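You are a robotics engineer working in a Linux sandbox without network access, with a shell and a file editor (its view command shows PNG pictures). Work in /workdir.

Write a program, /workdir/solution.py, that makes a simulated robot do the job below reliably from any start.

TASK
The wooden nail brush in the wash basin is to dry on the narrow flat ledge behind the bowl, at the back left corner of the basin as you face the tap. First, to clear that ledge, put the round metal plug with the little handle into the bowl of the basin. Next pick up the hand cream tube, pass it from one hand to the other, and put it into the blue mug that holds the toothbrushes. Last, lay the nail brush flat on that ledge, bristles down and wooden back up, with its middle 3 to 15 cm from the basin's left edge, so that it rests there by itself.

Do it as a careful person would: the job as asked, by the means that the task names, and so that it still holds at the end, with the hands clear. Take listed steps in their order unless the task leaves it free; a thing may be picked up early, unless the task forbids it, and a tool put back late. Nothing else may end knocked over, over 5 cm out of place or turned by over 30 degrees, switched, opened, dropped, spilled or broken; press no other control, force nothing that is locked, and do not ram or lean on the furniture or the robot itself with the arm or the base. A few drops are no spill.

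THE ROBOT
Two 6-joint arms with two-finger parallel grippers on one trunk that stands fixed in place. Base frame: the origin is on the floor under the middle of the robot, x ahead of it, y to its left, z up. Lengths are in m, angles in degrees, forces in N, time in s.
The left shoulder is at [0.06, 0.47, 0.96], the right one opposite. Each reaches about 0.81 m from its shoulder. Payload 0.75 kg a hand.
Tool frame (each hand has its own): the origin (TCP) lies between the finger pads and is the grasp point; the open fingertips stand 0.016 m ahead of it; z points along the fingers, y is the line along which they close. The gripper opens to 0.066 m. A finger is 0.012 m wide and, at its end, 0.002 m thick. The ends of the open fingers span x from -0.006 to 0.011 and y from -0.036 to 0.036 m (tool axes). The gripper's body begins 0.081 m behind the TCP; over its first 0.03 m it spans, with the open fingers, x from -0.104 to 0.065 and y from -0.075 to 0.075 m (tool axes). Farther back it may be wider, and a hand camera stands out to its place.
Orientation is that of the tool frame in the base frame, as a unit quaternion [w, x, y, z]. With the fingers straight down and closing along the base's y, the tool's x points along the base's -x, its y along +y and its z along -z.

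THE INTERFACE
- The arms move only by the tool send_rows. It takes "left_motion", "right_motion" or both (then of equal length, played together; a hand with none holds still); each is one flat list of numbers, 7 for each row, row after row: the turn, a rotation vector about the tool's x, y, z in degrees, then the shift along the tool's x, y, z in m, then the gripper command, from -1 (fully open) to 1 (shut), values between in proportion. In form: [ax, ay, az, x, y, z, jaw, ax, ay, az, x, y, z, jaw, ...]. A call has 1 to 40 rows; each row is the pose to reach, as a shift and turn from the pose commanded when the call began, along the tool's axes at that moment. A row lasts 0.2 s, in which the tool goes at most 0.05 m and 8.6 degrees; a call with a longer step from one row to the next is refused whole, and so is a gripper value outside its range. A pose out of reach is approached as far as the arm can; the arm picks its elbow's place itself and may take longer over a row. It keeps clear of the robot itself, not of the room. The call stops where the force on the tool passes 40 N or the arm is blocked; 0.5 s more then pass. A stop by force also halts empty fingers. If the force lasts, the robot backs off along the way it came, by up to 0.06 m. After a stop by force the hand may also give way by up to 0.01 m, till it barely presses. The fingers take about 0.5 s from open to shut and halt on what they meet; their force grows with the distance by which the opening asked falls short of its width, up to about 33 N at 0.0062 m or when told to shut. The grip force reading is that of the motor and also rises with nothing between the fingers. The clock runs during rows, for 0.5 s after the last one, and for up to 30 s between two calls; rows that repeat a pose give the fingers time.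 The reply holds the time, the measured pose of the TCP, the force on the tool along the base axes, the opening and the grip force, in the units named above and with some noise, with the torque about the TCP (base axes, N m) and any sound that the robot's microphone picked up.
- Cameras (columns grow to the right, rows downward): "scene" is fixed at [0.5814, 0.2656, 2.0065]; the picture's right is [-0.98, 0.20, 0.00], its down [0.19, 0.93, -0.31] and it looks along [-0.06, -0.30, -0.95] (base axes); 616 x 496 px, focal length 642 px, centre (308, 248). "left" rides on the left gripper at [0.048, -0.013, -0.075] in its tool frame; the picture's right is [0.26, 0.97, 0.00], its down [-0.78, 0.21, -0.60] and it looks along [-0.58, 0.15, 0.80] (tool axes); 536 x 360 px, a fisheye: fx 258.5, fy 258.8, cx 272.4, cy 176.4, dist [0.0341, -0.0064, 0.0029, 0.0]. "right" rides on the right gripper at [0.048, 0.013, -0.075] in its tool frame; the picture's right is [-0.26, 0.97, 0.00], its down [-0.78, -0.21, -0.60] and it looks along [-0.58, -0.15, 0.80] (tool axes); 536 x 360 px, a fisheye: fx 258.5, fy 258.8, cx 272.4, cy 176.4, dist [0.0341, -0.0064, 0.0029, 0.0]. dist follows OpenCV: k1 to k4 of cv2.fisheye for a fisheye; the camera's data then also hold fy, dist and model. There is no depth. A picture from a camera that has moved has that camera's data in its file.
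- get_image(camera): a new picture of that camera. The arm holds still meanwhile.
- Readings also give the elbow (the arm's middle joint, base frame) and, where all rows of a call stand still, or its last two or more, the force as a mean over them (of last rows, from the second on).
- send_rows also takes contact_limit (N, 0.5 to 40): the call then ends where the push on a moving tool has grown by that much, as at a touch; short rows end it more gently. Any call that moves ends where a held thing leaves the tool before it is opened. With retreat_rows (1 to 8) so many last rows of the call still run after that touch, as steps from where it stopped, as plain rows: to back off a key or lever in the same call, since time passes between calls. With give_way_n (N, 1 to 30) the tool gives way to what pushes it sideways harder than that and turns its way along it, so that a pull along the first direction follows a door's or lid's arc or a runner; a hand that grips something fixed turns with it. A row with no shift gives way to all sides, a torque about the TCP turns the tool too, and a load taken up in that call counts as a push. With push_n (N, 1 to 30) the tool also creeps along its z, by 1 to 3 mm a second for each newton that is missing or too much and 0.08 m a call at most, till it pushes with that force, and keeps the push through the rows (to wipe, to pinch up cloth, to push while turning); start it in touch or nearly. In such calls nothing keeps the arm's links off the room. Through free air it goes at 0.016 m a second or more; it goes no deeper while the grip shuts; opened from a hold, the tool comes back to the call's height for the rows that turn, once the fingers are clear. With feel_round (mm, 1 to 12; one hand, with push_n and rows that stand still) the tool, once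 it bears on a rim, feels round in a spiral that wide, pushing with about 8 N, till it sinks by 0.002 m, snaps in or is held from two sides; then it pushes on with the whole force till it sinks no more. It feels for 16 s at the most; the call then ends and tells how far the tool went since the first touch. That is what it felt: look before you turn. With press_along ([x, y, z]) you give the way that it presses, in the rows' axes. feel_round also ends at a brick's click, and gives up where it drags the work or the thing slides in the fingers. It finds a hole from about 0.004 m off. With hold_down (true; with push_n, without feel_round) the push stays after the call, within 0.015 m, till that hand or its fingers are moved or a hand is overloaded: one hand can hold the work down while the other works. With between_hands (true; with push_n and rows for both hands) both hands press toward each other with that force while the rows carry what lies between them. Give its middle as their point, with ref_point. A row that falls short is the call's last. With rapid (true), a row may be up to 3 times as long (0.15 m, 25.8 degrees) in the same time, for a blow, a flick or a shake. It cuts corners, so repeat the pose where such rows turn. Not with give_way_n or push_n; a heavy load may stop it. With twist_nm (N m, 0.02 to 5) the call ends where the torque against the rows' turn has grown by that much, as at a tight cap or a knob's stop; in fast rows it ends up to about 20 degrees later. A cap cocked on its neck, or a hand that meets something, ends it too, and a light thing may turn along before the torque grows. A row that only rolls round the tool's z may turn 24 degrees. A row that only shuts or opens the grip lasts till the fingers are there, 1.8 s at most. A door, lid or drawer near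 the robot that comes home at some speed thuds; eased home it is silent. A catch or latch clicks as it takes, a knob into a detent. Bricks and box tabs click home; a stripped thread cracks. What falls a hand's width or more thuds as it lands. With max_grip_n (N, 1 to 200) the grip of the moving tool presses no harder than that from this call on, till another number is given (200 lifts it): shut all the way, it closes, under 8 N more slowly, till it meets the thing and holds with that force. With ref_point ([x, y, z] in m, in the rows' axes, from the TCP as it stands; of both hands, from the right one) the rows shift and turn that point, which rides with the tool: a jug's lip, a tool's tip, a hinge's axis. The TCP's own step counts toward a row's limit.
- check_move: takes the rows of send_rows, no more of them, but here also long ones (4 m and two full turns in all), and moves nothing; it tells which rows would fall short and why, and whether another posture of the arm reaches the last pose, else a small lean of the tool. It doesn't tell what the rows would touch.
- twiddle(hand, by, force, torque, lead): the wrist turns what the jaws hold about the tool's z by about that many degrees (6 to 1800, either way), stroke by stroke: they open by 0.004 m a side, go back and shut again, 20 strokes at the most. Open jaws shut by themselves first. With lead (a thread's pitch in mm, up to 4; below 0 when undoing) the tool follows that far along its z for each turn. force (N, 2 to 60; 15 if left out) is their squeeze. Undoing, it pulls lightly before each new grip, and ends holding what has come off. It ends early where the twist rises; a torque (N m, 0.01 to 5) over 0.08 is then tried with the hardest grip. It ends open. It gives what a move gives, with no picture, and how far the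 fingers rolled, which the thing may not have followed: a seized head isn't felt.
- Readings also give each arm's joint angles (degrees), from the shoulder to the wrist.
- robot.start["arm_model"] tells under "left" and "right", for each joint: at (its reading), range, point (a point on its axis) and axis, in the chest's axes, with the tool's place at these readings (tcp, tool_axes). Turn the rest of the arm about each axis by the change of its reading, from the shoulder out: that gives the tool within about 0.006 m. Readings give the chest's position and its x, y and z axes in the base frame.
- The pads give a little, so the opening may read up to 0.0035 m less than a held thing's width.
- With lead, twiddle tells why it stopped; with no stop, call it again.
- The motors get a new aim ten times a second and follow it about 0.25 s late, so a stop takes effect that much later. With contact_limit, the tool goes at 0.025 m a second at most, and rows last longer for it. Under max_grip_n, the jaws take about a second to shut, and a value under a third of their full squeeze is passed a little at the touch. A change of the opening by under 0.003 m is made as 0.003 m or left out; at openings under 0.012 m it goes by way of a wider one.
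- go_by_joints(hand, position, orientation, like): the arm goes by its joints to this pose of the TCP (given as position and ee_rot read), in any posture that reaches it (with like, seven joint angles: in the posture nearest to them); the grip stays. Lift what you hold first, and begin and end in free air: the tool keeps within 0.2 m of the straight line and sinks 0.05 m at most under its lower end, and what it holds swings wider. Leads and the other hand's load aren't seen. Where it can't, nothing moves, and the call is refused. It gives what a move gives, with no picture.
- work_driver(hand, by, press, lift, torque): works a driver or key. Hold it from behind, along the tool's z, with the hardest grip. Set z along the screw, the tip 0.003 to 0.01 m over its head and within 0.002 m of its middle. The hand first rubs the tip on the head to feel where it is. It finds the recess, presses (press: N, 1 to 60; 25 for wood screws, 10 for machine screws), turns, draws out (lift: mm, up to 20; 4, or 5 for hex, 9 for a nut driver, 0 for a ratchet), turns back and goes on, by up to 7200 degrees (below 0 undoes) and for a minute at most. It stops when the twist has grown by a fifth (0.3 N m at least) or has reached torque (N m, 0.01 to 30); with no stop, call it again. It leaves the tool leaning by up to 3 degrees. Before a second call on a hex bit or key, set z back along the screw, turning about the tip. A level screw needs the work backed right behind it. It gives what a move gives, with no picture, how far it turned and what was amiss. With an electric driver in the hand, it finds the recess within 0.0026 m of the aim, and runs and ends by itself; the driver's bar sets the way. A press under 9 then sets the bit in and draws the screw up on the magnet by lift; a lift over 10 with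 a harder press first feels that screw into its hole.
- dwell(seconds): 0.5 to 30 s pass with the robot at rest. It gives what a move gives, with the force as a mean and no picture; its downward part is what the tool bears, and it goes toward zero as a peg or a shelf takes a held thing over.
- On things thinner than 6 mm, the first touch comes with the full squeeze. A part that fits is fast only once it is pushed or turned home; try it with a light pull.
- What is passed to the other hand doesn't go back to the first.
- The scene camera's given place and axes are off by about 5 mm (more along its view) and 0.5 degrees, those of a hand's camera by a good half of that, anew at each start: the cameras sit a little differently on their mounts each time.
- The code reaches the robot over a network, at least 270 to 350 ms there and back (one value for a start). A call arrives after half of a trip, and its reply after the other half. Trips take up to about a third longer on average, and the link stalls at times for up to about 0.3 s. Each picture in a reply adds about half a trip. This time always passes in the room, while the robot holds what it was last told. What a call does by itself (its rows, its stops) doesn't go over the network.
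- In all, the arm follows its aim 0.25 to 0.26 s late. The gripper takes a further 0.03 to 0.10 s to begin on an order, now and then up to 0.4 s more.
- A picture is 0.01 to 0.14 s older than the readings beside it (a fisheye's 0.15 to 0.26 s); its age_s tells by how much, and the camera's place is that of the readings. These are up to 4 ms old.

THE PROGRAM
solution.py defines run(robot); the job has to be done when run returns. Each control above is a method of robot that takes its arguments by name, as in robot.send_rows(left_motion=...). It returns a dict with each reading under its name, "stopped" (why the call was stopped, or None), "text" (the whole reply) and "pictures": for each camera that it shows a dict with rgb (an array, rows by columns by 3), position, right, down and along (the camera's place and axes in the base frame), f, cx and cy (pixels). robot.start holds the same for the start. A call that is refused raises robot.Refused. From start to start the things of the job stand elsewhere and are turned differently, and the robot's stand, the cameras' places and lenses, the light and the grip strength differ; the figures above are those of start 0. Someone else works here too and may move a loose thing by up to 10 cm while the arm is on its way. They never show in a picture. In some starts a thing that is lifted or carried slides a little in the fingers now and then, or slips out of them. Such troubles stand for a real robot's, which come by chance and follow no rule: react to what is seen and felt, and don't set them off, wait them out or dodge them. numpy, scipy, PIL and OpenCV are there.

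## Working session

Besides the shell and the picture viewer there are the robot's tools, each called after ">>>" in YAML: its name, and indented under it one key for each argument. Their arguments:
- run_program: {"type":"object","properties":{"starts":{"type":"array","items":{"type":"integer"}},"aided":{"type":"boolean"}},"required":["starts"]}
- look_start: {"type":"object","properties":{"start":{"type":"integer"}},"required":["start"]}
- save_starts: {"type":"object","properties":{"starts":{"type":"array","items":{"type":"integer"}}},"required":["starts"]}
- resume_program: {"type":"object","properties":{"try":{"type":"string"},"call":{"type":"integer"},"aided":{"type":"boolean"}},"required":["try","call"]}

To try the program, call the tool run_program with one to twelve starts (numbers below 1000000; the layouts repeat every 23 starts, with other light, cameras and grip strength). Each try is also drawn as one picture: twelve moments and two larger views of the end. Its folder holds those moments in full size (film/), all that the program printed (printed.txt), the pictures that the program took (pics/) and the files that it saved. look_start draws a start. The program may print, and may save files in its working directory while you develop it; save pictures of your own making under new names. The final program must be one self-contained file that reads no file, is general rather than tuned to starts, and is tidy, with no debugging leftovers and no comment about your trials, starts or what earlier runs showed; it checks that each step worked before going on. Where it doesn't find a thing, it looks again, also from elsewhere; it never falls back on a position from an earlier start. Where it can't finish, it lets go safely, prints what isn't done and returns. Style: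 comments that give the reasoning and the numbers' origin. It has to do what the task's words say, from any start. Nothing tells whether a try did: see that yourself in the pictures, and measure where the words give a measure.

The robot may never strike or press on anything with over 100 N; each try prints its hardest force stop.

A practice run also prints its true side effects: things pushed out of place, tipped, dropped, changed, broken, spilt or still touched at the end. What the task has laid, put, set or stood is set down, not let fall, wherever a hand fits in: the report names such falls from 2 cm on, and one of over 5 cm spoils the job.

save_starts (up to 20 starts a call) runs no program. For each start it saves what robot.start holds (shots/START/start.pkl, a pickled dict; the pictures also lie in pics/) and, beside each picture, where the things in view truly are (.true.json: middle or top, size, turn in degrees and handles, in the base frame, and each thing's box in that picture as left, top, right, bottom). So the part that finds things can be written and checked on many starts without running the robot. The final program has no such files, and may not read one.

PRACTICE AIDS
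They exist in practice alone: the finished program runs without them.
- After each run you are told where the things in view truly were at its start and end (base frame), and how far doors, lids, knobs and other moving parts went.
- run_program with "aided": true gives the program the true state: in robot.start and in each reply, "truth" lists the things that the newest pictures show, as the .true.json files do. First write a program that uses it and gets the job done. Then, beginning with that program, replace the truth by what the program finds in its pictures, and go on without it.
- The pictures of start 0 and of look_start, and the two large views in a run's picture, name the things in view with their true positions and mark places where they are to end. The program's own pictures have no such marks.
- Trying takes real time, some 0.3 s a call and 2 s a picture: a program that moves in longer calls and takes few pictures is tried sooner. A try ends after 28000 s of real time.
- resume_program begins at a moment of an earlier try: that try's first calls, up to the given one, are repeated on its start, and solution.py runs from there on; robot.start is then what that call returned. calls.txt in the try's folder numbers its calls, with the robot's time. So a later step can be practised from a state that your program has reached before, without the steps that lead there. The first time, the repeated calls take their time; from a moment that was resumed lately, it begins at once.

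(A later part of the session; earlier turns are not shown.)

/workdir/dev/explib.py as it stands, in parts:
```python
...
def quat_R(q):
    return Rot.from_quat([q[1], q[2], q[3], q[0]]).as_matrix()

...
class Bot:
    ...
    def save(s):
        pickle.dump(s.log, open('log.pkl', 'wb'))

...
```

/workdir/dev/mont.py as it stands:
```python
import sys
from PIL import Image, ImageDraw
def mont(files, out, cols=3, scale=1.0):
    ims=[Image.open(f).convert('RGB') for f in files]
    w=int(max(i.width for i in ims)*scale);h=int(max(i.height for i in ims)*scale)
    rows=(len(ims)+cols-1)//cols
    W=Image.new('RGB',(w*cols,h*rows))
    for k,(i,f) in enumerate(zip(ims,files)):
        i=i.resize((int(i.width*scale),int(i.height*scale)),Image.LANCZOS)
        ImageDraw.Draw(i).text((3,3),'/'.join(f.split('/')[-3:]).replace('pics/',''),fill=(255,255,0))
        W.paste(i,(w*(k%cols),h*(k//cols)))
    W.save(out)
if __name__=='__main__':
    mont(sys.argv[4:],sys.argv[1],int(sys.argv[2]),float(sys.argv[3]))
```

View /tmp/a.png

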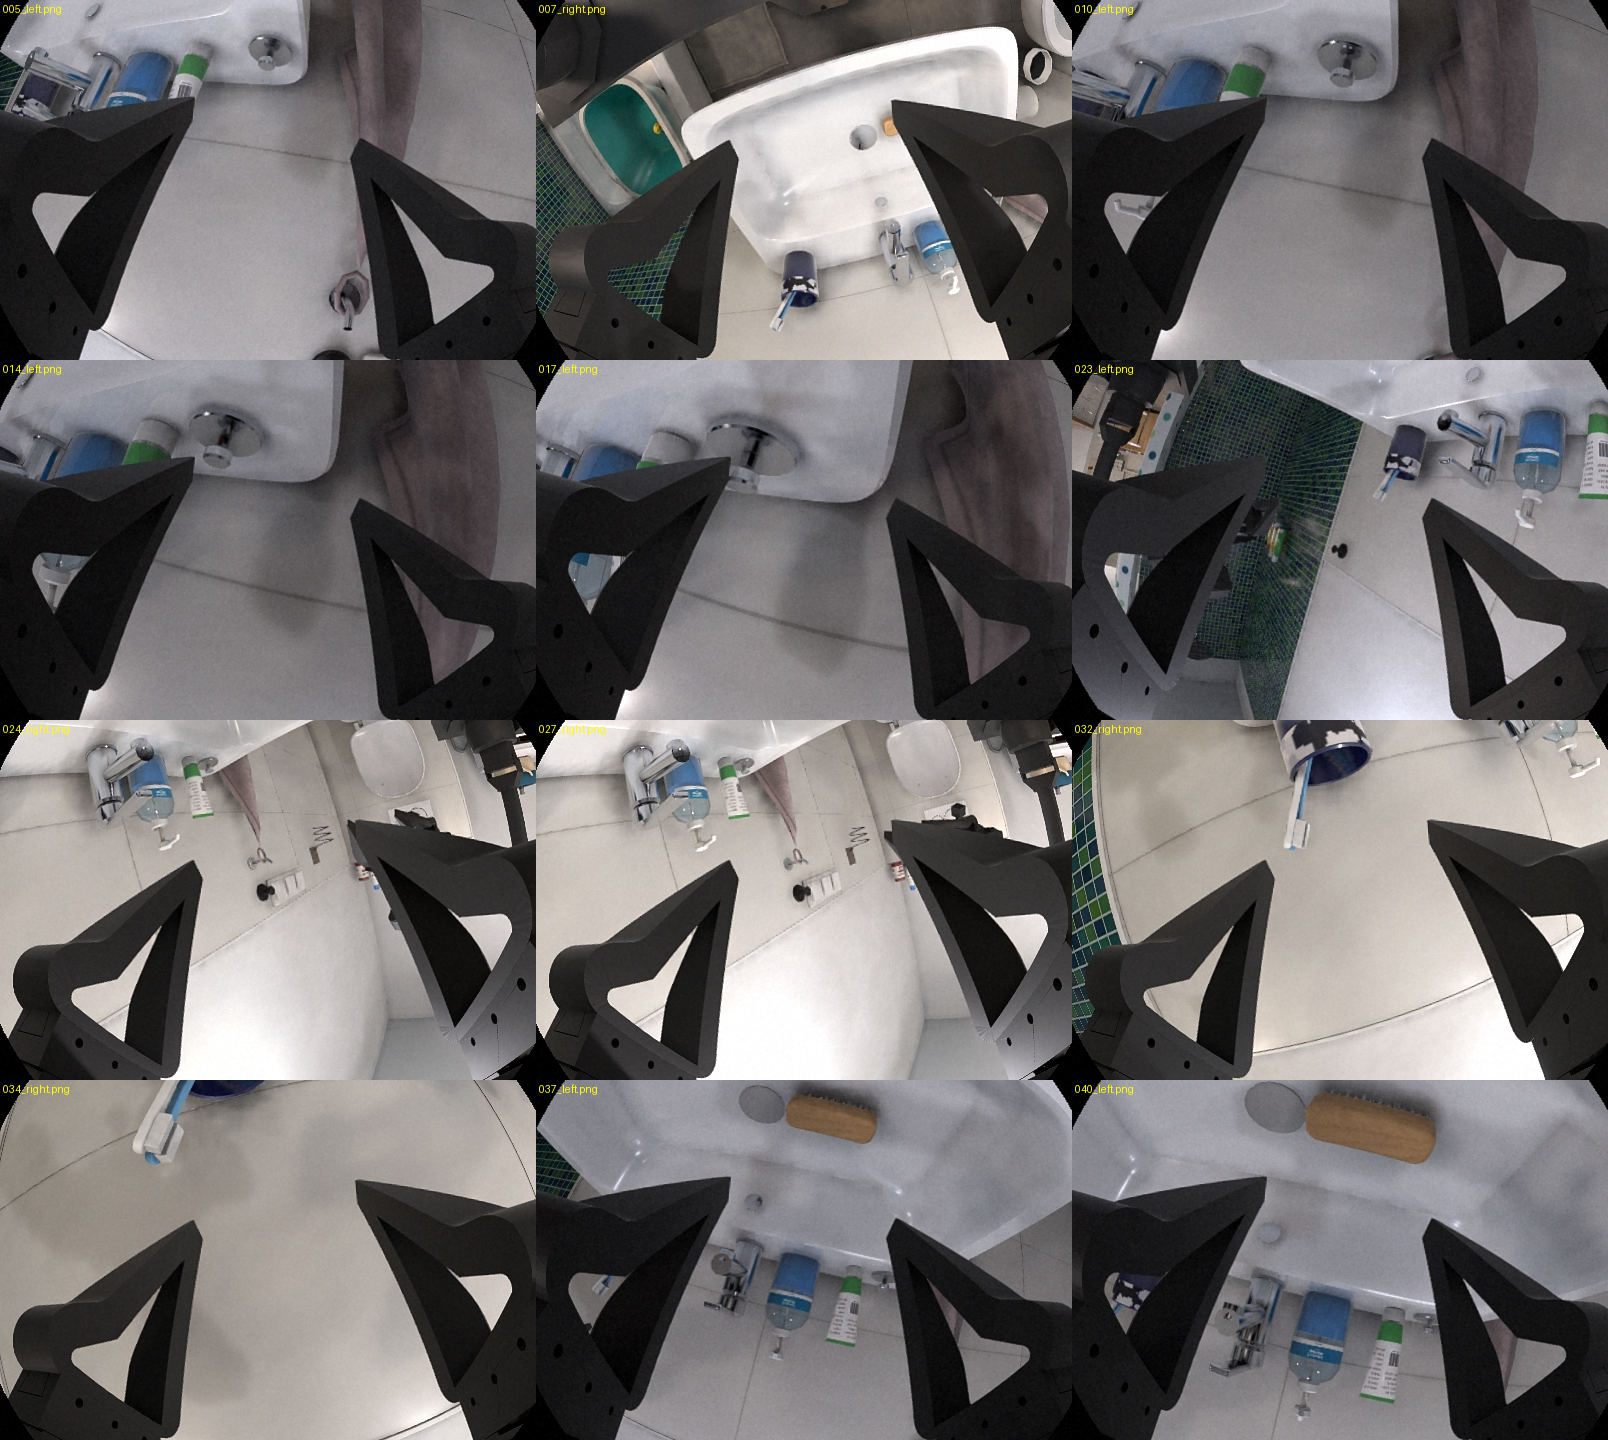

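```bash
cd /workdir/runs/003_start0; python3 /workdir/dev/mont.py /tmp/a.png 3 1 pics/0{06,18,25,28,35,41}_scene.png; ls film | head -20; python3 -c "
from PIL import Image
import glob
for f in sorted(glob.glob('film/*'))[:2]+['film.png']: print(f, Image.open(f).size)"
```

```text
00_0s.png
01_6s.png
02_8s.png
03_13s.png
04_18s.png
05_24s.png
06_32s.png
07_37s.png
08_40s.png
09_45s.png
10_46s.png
11_47s.png
film/00_0s.png (640, 400)
film/01_6s.png (640, 400)
film.png (1280, 1000)
```

View /tmp/a.png

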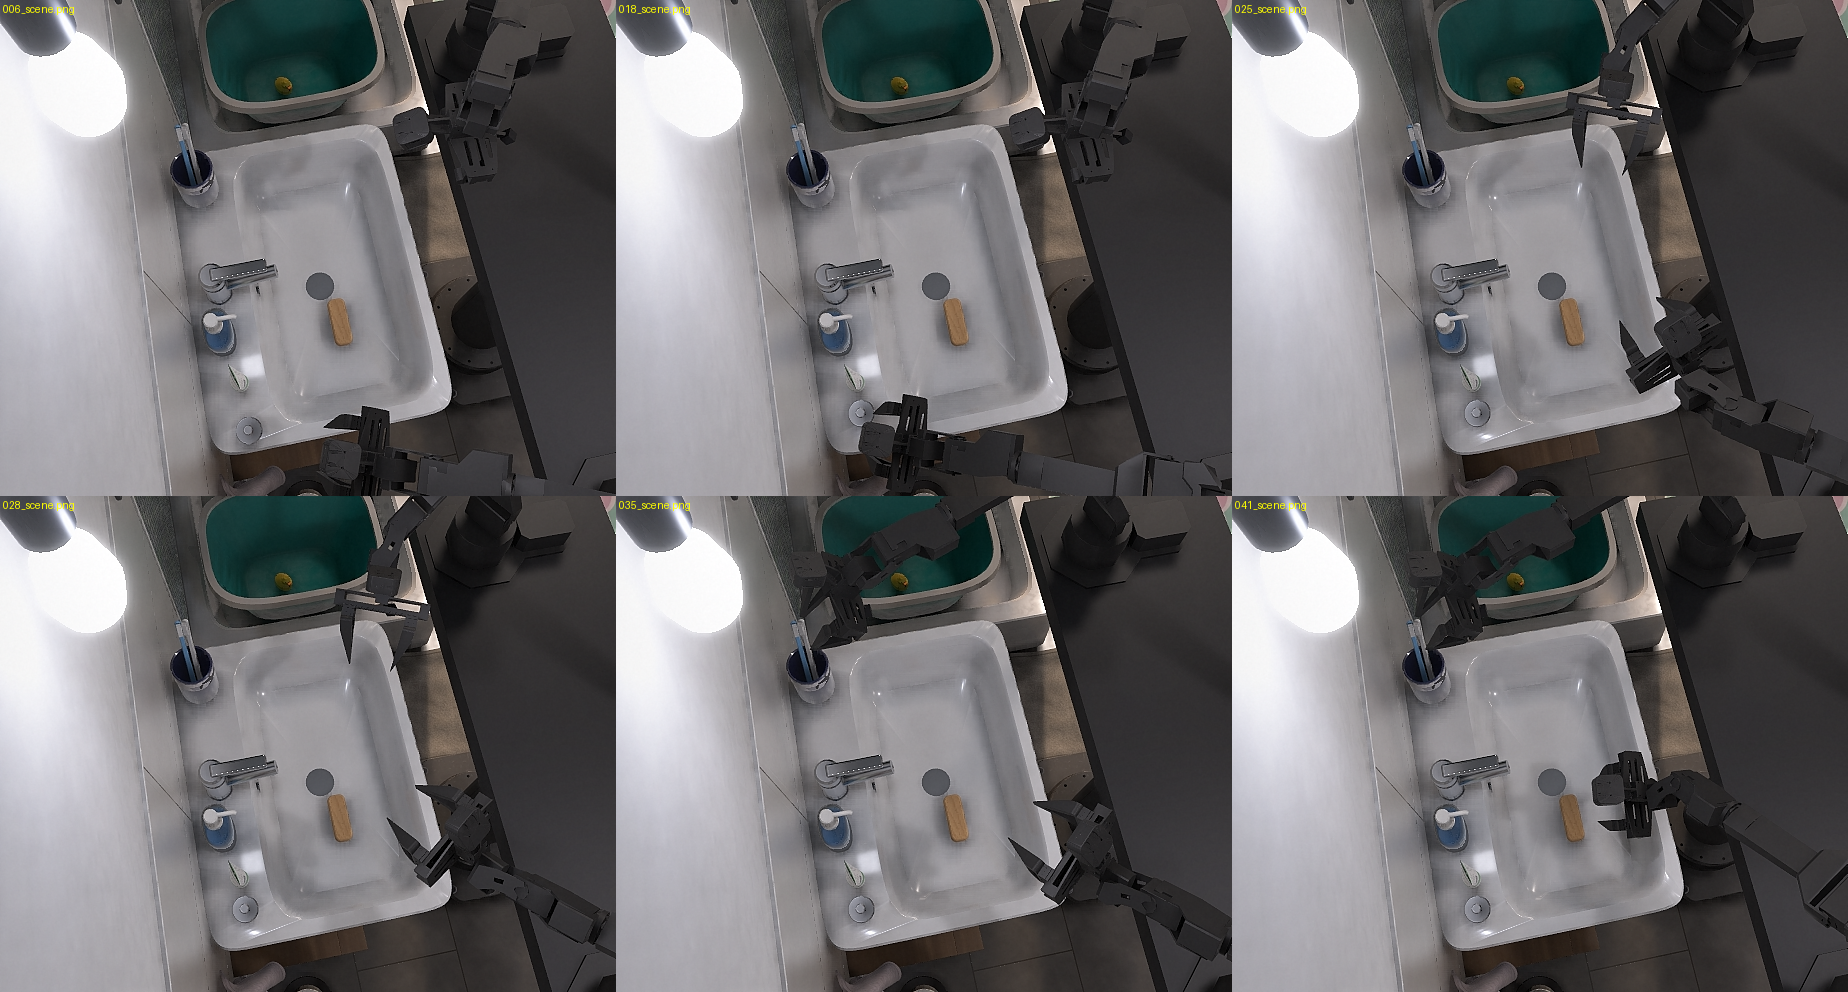

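View /workdir/runs/003_start0/film.png

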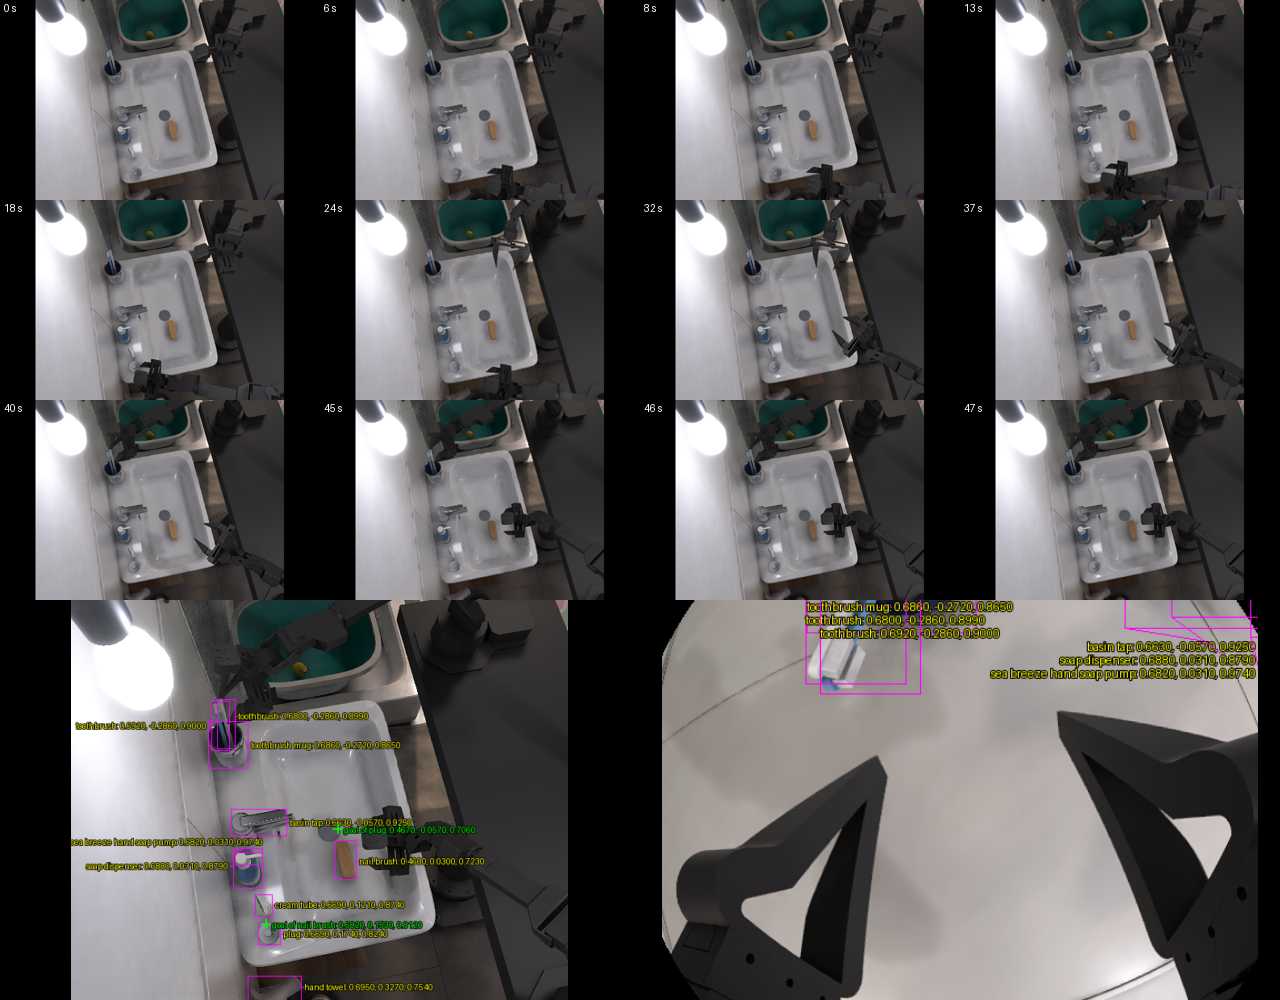

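```bash
cd /workdir/dev
cat > common.py <<'EOF'
import json, pickle, numpy as np, cv2
def shot(s):
    d=pickle.load(open(f'/workdir/shots/{s}/start.pkl','rb'))
    T={}
    for c in ('scene','left','right'):
        for th in json.load(open(f'/workdir/shots/{s}/pics/000_{c}.true.json'))['things']: T.setdefault(th['name'],th)
    return d,T
def project(p,P):
    Q=(np.asarray(P,float)-p['position'])@np.array([p['right'],p['down'],p['along']]).T
    if p.get('model')=='fisheye':
        r=np.hypot(Q[...,0],Q[...,1])+1e-12; t=np.arctan2(r,Q[...,2]); k=p['dist']
        d=t*(1+k[0]*t**2+k[1]*t**4+k[2]*t**6+k[3]*t**8)
        return np.stack([p['cx']+p['f']*d*Q[...,0]/r,p['cy']+p['fy']*d*Q[...,1]/r],-1)
    return np.stack([p['cx']+p['f']*Q[...,0]/Q[...,2],p['cy']+p['f']*Q[...,1]/Q[...,2]],-1)
def rect(p,x0,x1,y0,y1,z,res=0.001):
    # rows: x descending (wall at the top); columns: y descending (left at left)
    X,Y=np.meshgrid(np.arange(x1,x0,-res),np.arange(y1,y0,-res),indexing='ij')
    uv=project(p,np.stack([X,Y,np.full_like(X,z)],-1)).astype(np.float32)
    return cv2.remap(p['rgb'],uv[...,0],uv[...,1],cv2.INTER_CUBIC)
EOF
cat > t1.py <<'EOF'
from common import *
ims=[]
for s in range(40):
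    d,T=shot(s); by=T['wash basin']['top'][1]
    ims.append(rect(d['pictures']['scene'],0.25,0.85,by-0.4,by+0.4,0.812).astype(np.float32))
ref=np.mean(ims,0)
def g(i):
    x=cv2.GaussianBlur(cv2.cvtColor(i,cv2.COLOR_RGB2GRAY),(0,0),1.5); x=np.log(np.maximum(x,0)+20)
    return np.minimum(np.hypot(cv2.Sobel(x,-1,1,0),cv2.Sobel(x,-1,0,1)),0.5)
for it in range(3):
    out=[];sh=[]
    R=g(ref)
    for i in ims:
        m=cv2.matchTemplate(g(i),R[40:-40,40:-40],cv2.TM_CCOEFF_NORMED); y,x=np.unravel_index(m.argmax(),m.shape); sh.append((x-40,y-40))
    sh=np.array(sh,float); sh-=sh.mean(0)
    for i,(x,y) in zip(ims,sh): out.append(cv2.warpAffine(i,np.float32([[1,0,-x],[0,1,-y]]),(i.shape[1],i.shape[0])))
    ref=np.median(out,0).astype(np.float32)
print(sh.round().T, sh.std(0))
np.save('/tmp/ref.npy',ref)
o=cv2.resize(np.clip(ref,0,255).astype(np.uint8),None,fx=2,fy=2,interpolation=cv2.INTER_CUBIC)
for k in range(0,800,50):
    cv2.line(o,(2*k,0),(2*k,1200),(255,0,0),1) if k%100==0 else None; cv2.putText(o,f'{0.4-k/1000:.2f}',(2*k,15),0,0.5,(255,255,0))
for k in range(0,600,50):
    cv2.line(o,(0,2*k),(1600,2*k),(255,0,0),1) if k%100==50 else None; cv2.putText(o,f'{0.85-k/1000:.2f}',(0,2*k),0,0.5,(255,255,0))
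cv2.imwrite('/tmp/a.png',o[...,::-1])
EOF
python3 t1.py
```

```text
[[ -1.  -2.   7.   0.  -3. -21.  -1.   6.  10.   8.  -4. -15.   4.   0.
   11.  -4.   8.   7. -17.   1.   0.   5.   1.   0.   0.  -3.  -1.  -2.
  -10.  -6.  14. -10.   5.  -4.   1.  -2.   7.   9.   0.   2.]
 [ -9.  11.   5.  -2.  -4.   6.   4.  -4. -11.  17.   5.   0.   0. -19.
    1.   3.   2. -14.  -6.  -5.  -4.   6.  12.  -7.   0.   4.  -4.   1.
   -3.   0.   4.   1.   5.   3.  -7.   7.   2.   0. -12.  -3.]] [7.33825592 7.0167211 ]
```

View /tmp/a.png

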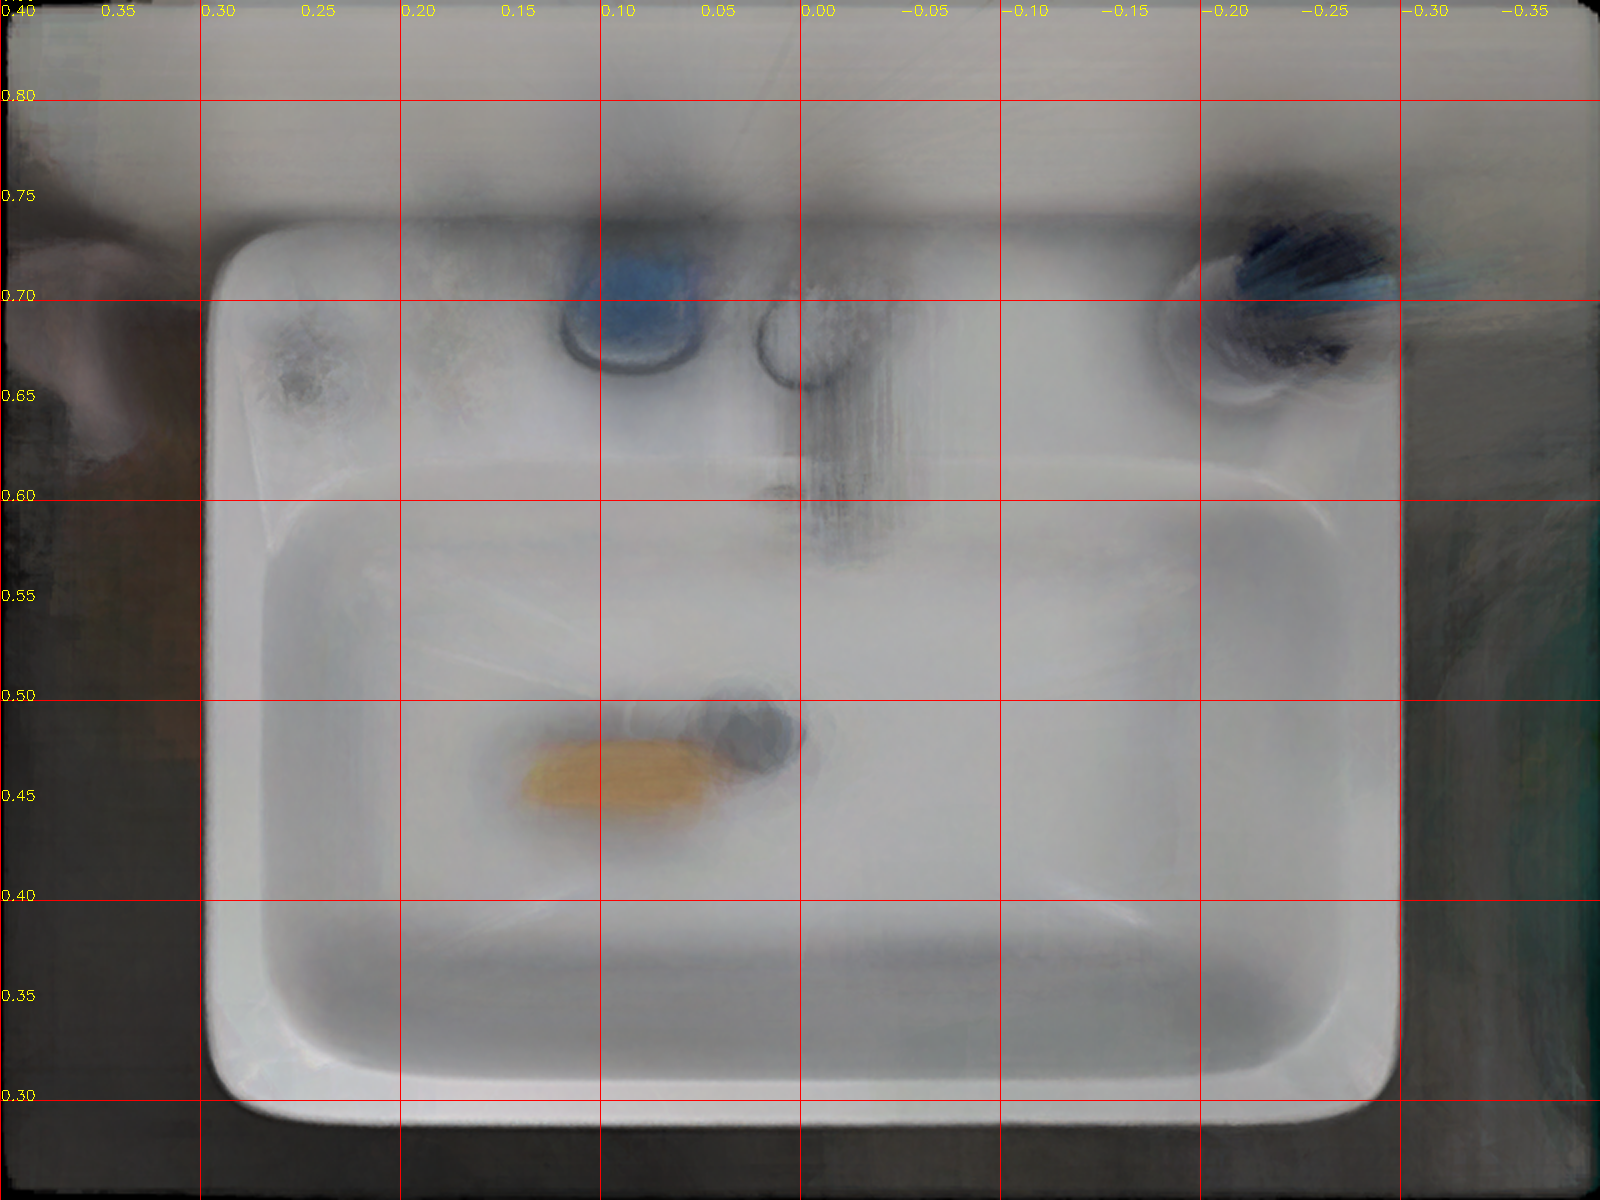

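```bash
cd /workdir/dev
cat >> common.py <<'EOF'
def rrect(x0,x1,hy,r,z,n=12):
    P=[]
    for cx,cy,a in ((x1-r,hy-r,0),(x0+r,hy-r,90),(x0+r,-hy+r,180),(x1-r,-hy+r,270)):
        t=np.radians(a+np.linspace(0,90,n)); P+=list(np.c_[cx+r*np.cos(t),cy+r*np.sin(t),np.full(n,z)])
    P=np.array(P+P[:1]); out=[]
    for a,b in zip(P[:-1],P[1:]):
        k=max(1,int(np.linalg.norm(b-a)/0.005)); out+=[a+(b-a)*i/k for i in range(k)]
    return np.array(out)
def circ(c,r,n=48):
    t=np.linspace(0,2*np.pi,n); return np.array(c)+np.c_[r*np.cos(t),r*np.sin(t),0*t]
def draw(img,p,P,col,s=1):
    uv=(project(p,P)+0.5)*s-0.5
    for a,b in zip(uv[:-1],uv[1:]):
        if np.linalg.norm(a-b)<100*s and np.abs(a).max()<1e4: cv2.line(img,tuple((a*16).astype(int)),tuple((b*16).astype(int)),col,1,cv2.LINE_AA,4)
def tr(r):
    t=r.get('truth')
    if isinstance(t,dict): t=t.get('things',t)
    return {x['name']:x for x in t}
def grid(ims,cols,out):
    h=max(i.shape[0] for i in ims);w=max(i.shape[1] for i in ims);rows=(len(ims)+cols-1)//cols
    W=np.zeros((h*rows,w*cols,3),np.uint8)
    for k,i in enumerate(ims): W[h*(k//cols):h*(k//cols)+i.shape[0],w*(k%cols):w*(k%cols)+i.shape[1]]=i
    cv2.imwrite(out,W[...,::-1])
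EOF
cat > t2.py <<'EOF'
from common import *
L=pickle.load(open('/workdir/runs/003_start0/log.pkl','rb'))
by=-0.057; ims=[]
T={}
for tag,r in L:
    if r.get('truth'): T.update(tr(r))
    for c,p in r['pictures'].items():
        if c=='scene' or tag=='start': continue
        im=cv2.resize(p['rgb'],None,fx=1.5,fy=1.5,interpolation=cv2.INTER_CUBIC)
        draw(im,p,rrect(.288,.742,.299,.05,.812)+[0,by,0],(255,0,0),1.5)
        pl=np.array(T['plug']['centre'])
        draw(im,p,circ([*pl[:2],.818],.024),(255,0,0),1.5);draw(im,p,circ([*pl[:2],.836],.008),(255,0,0),1.5)
        t=np.array(T['cream tube']['centre']); a=np.radians(T['cream tube']['yaw']); u=np.array([np.cos(a),np.sin(a),0])
        draw(im,p,circ([*t[:2],.812],.015),(255,0,0),1.5); draw(im,p,np.array([*t[:2],.937])+np.outer([-.022,0,.022],u),(255,0,0),1.5)
        draw(im,p,circ([.686,by-.215,.917],.039),(255,0,0),1.5)
        draw(im,p,rrect(.442,.478,.0475,.012,.74)+[0,by+.087,0],(255,0,0),1.5)
        ims.append(im); print(c,{k:v.get('box') for k,v in tr(r).items() if k in('plug','cream tube')})
grid([ims[i] for i in (0,3,4,1,8,10)],2,'/tmp/a.png')
EOF
python3 t2.py
```

```text
left {'plug': None, 'cream tube': None}
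right {'plug': None, 'cream tube': None}
left {'plug': None, 'cream tube': None}
left {'plug': None, 'cream tube': None}
left {'plug': None, 'cream tube': None}
left {'plug': None, 'cream tube': None}
right {'plug': None, 'cream tube': None}
right {'plug': None, 'cream tube': None}
right {'plug': None, 'cream tube': None}
right {'plug': None, 'cream tube': None}
left {'plug': None, 'cream tube': None}
left {'plug': None, 'cream tube': None}
```

View /tmp/a.png

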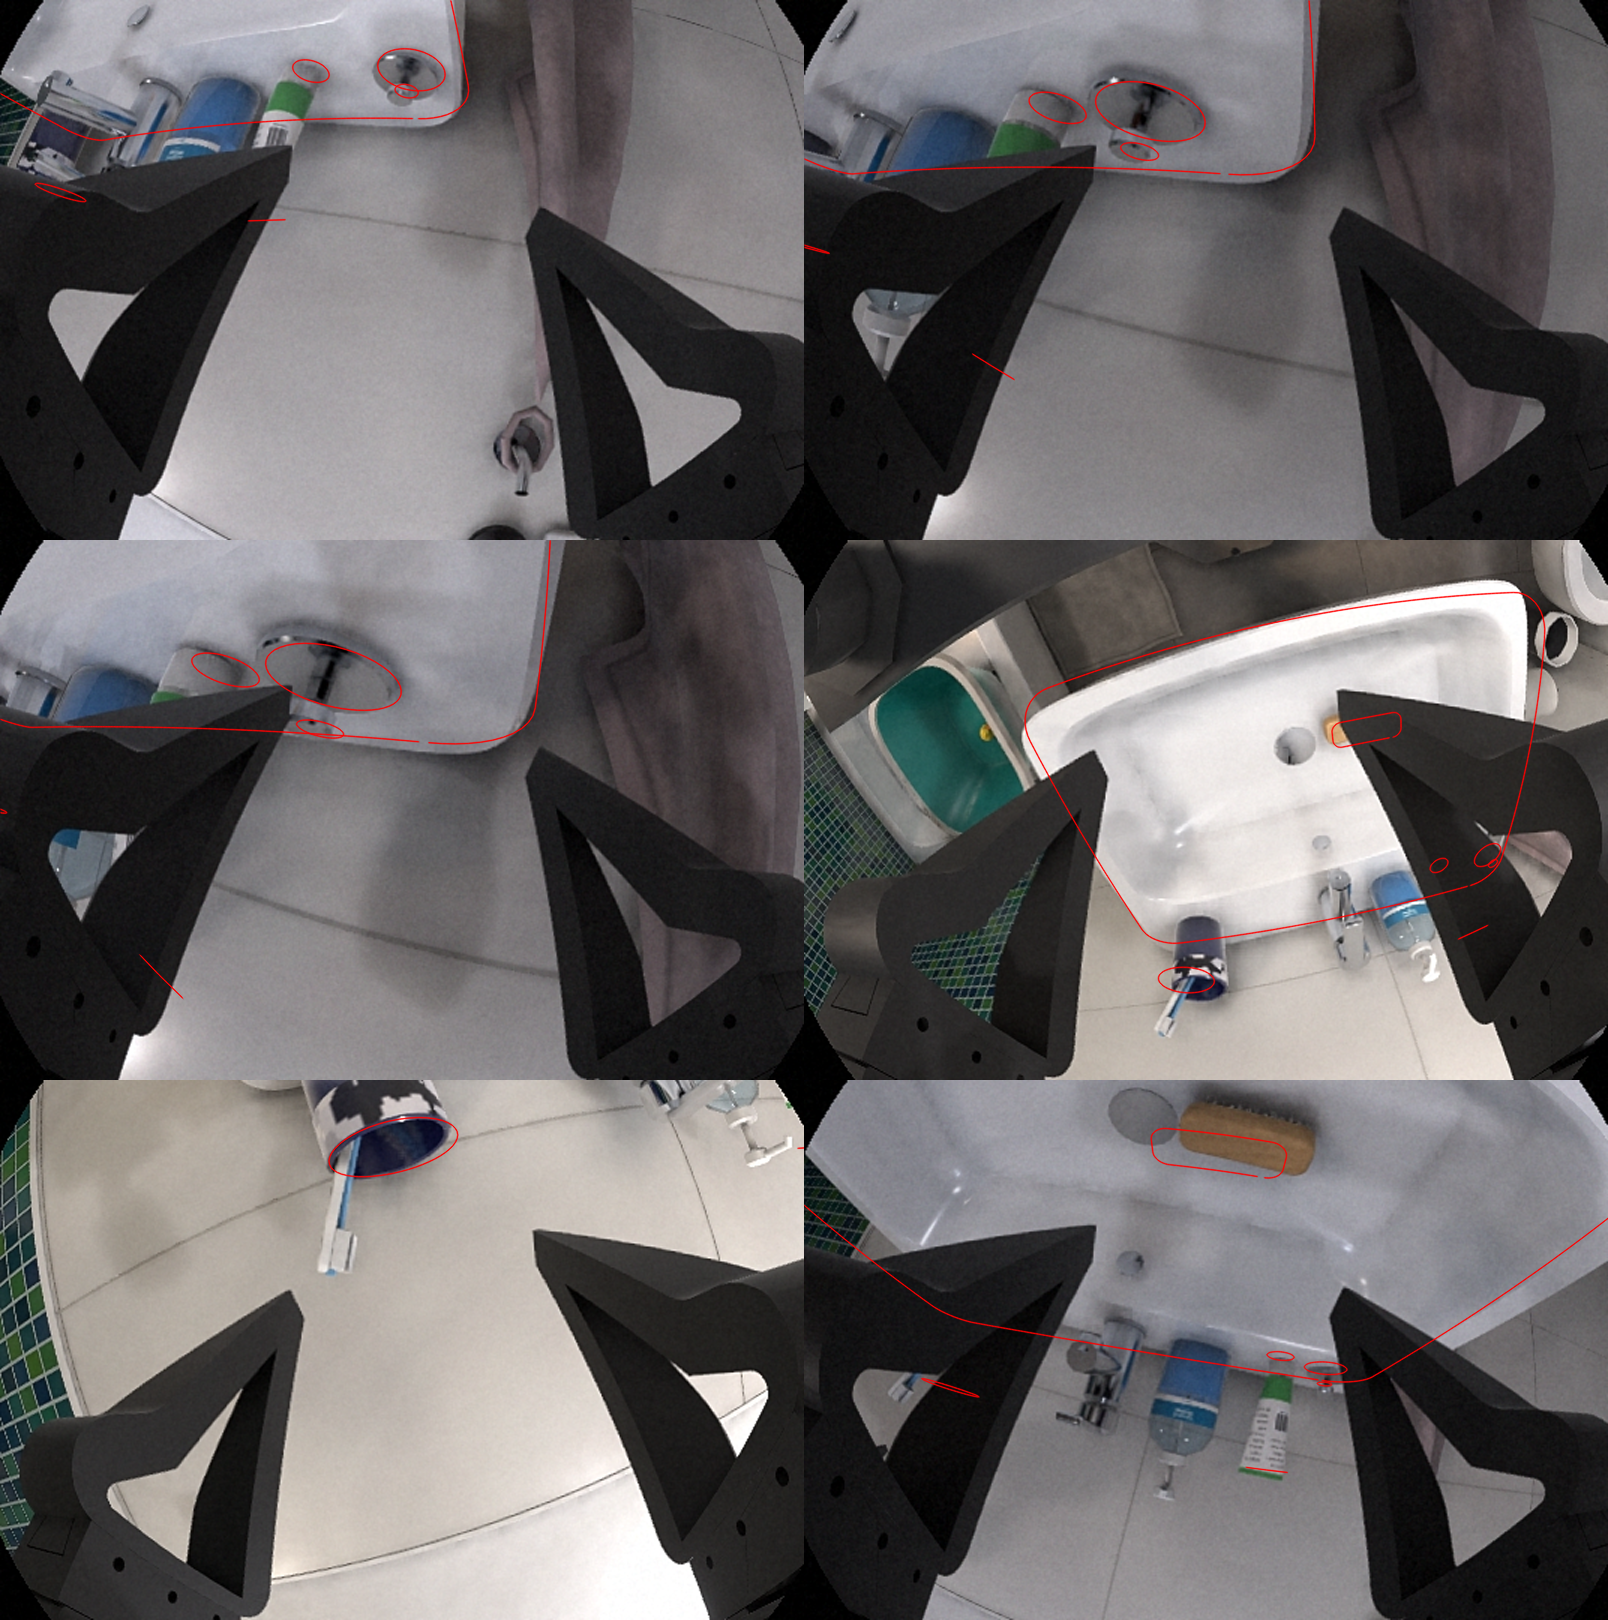

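```bash
cd /workdir/dev; cat > t3.py <<'EOF'
from common import *
from explib import quat_R
L=pickle.load(open('/workdir/runs/003_start0/log.pkl','rb'))
seen=set()
for tag,r in L:
    t=r.get('truth')
    for x in t or []:
        k=(x['name'],tuple(x.get('centre',[0])))
        if k not in seen and x['name'] in('toothbrush','hand towel','soap dispenser'): seen.add(k); print(x)
ims=[]
for s in range(0,40,5):
    d,T=shot(s)
    for h in('left','right'):
        p=d['pictures'][h]; R=quat_R(d[h+'_ee_rot']); P=np.array(d[h+'_position'])
        if s<20: print(s,h,(R.T@(p['position']-P)).round(4),(R.T@p['along']).round(3),p['f'],p['cx'],p['cy'],d[h+'_grip_width'])
        im=cv2.resize((255*(p['rgb']/255.)**0.6).astype(np.uint8),None,fx=3,fy=3,interpolation=cv2.INTER_CUBIC)
        for sy in(-1,1):
            draw(im,p,P+np.array([[-.006,sy*.033,0.016],[.006,sy*.033,.016],[.006,sy*.036,.016],[-.006,sy*.036,.016],[-.006,sy*.033,.016]])@R.T,(255,0,0),3)
        ims.append(im[3*80:3*180,3*150:3*400])
grid(ims[:10],2,'/tmp/a.png')
EOF
python3 t3.py
```

```text
{'name': 'hand towel', 'centre': [0.695, 0.327, 0.754], 'corners': [[0.728, 0.386, 0.599], [0.702, 0.387, 0.606], [0.632, 0.283, 0.687], [0.739, 0.268, 0.745]], 'top_z': 1.007, 'own_corners': [[0.699, 0.326, 1.007], [0.739, 0.268, 0.745], [0.677, 0.355, 0.55], [0.739, 0.335, 0.66]], 'lies_open': 0.1}
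{'name': 'soap dispenser', 'centre': [0.688, 0.031, 0.879], 'size': [0.072, 0.05, 0.134], 'yaw': -90.0, 'tilt': 0, 'foot_top_z': [0.812, 0.946]}
{'name': 'toothbrush', 'centre': [0.68, -0.286, 0.899], 'size': [0.18, 0.012, 0.016], 'yaw': -90.0, 'tilt': 63, 'foot_top_z': [0.816, 0.983]}
{'name': 'toothbrush', 'centre': [0.692, -0.286, 0.9], 'size': [0.18, 0.012, 0.016], 'yaw': -90.0, 'tilt': 63, 'foot_top_z': [0.816, 0.984]}
0 left [ 0.0482 -0.0129 -0.0743] [-0.577  0.153  0.802] 258.5 272.4 176.4 0.0659
0 right [ 0.0494  0.0133 -0.0751] [-0.577 -0.153  0.803] 258.5 272.4 176.4 0.0659
5 left [ 0.0482 -0.0129 -0.0742] [-0.579  0.153  0.801] 258.5 272.4 176.4 0.066
5 right [ 0.0493  0.0131 -0.0751] [-0.578 -0.152  0.802] 258.5 272.4 176.4 0.066
10 left [ 0.0482 -0.0129 -0.0743] [-0.578  0.154  0.802] 258.5 272.4 176.4 0.066
10 right [ 0.0492  0.0134 -0.0747] [-0.578 -0.153  0.802] 258.5 272.4 176.4 0.066
15 left [ 0.0483 -0.013  -0.0744] [-0.579  0.153  0.801] 258.5 272.4 176.4 0.066
15 right [ 0.0491  0.0133 -0.0746] [-0.579 -0.153  0.801] 258.5 272.4 176.4 0.066
```

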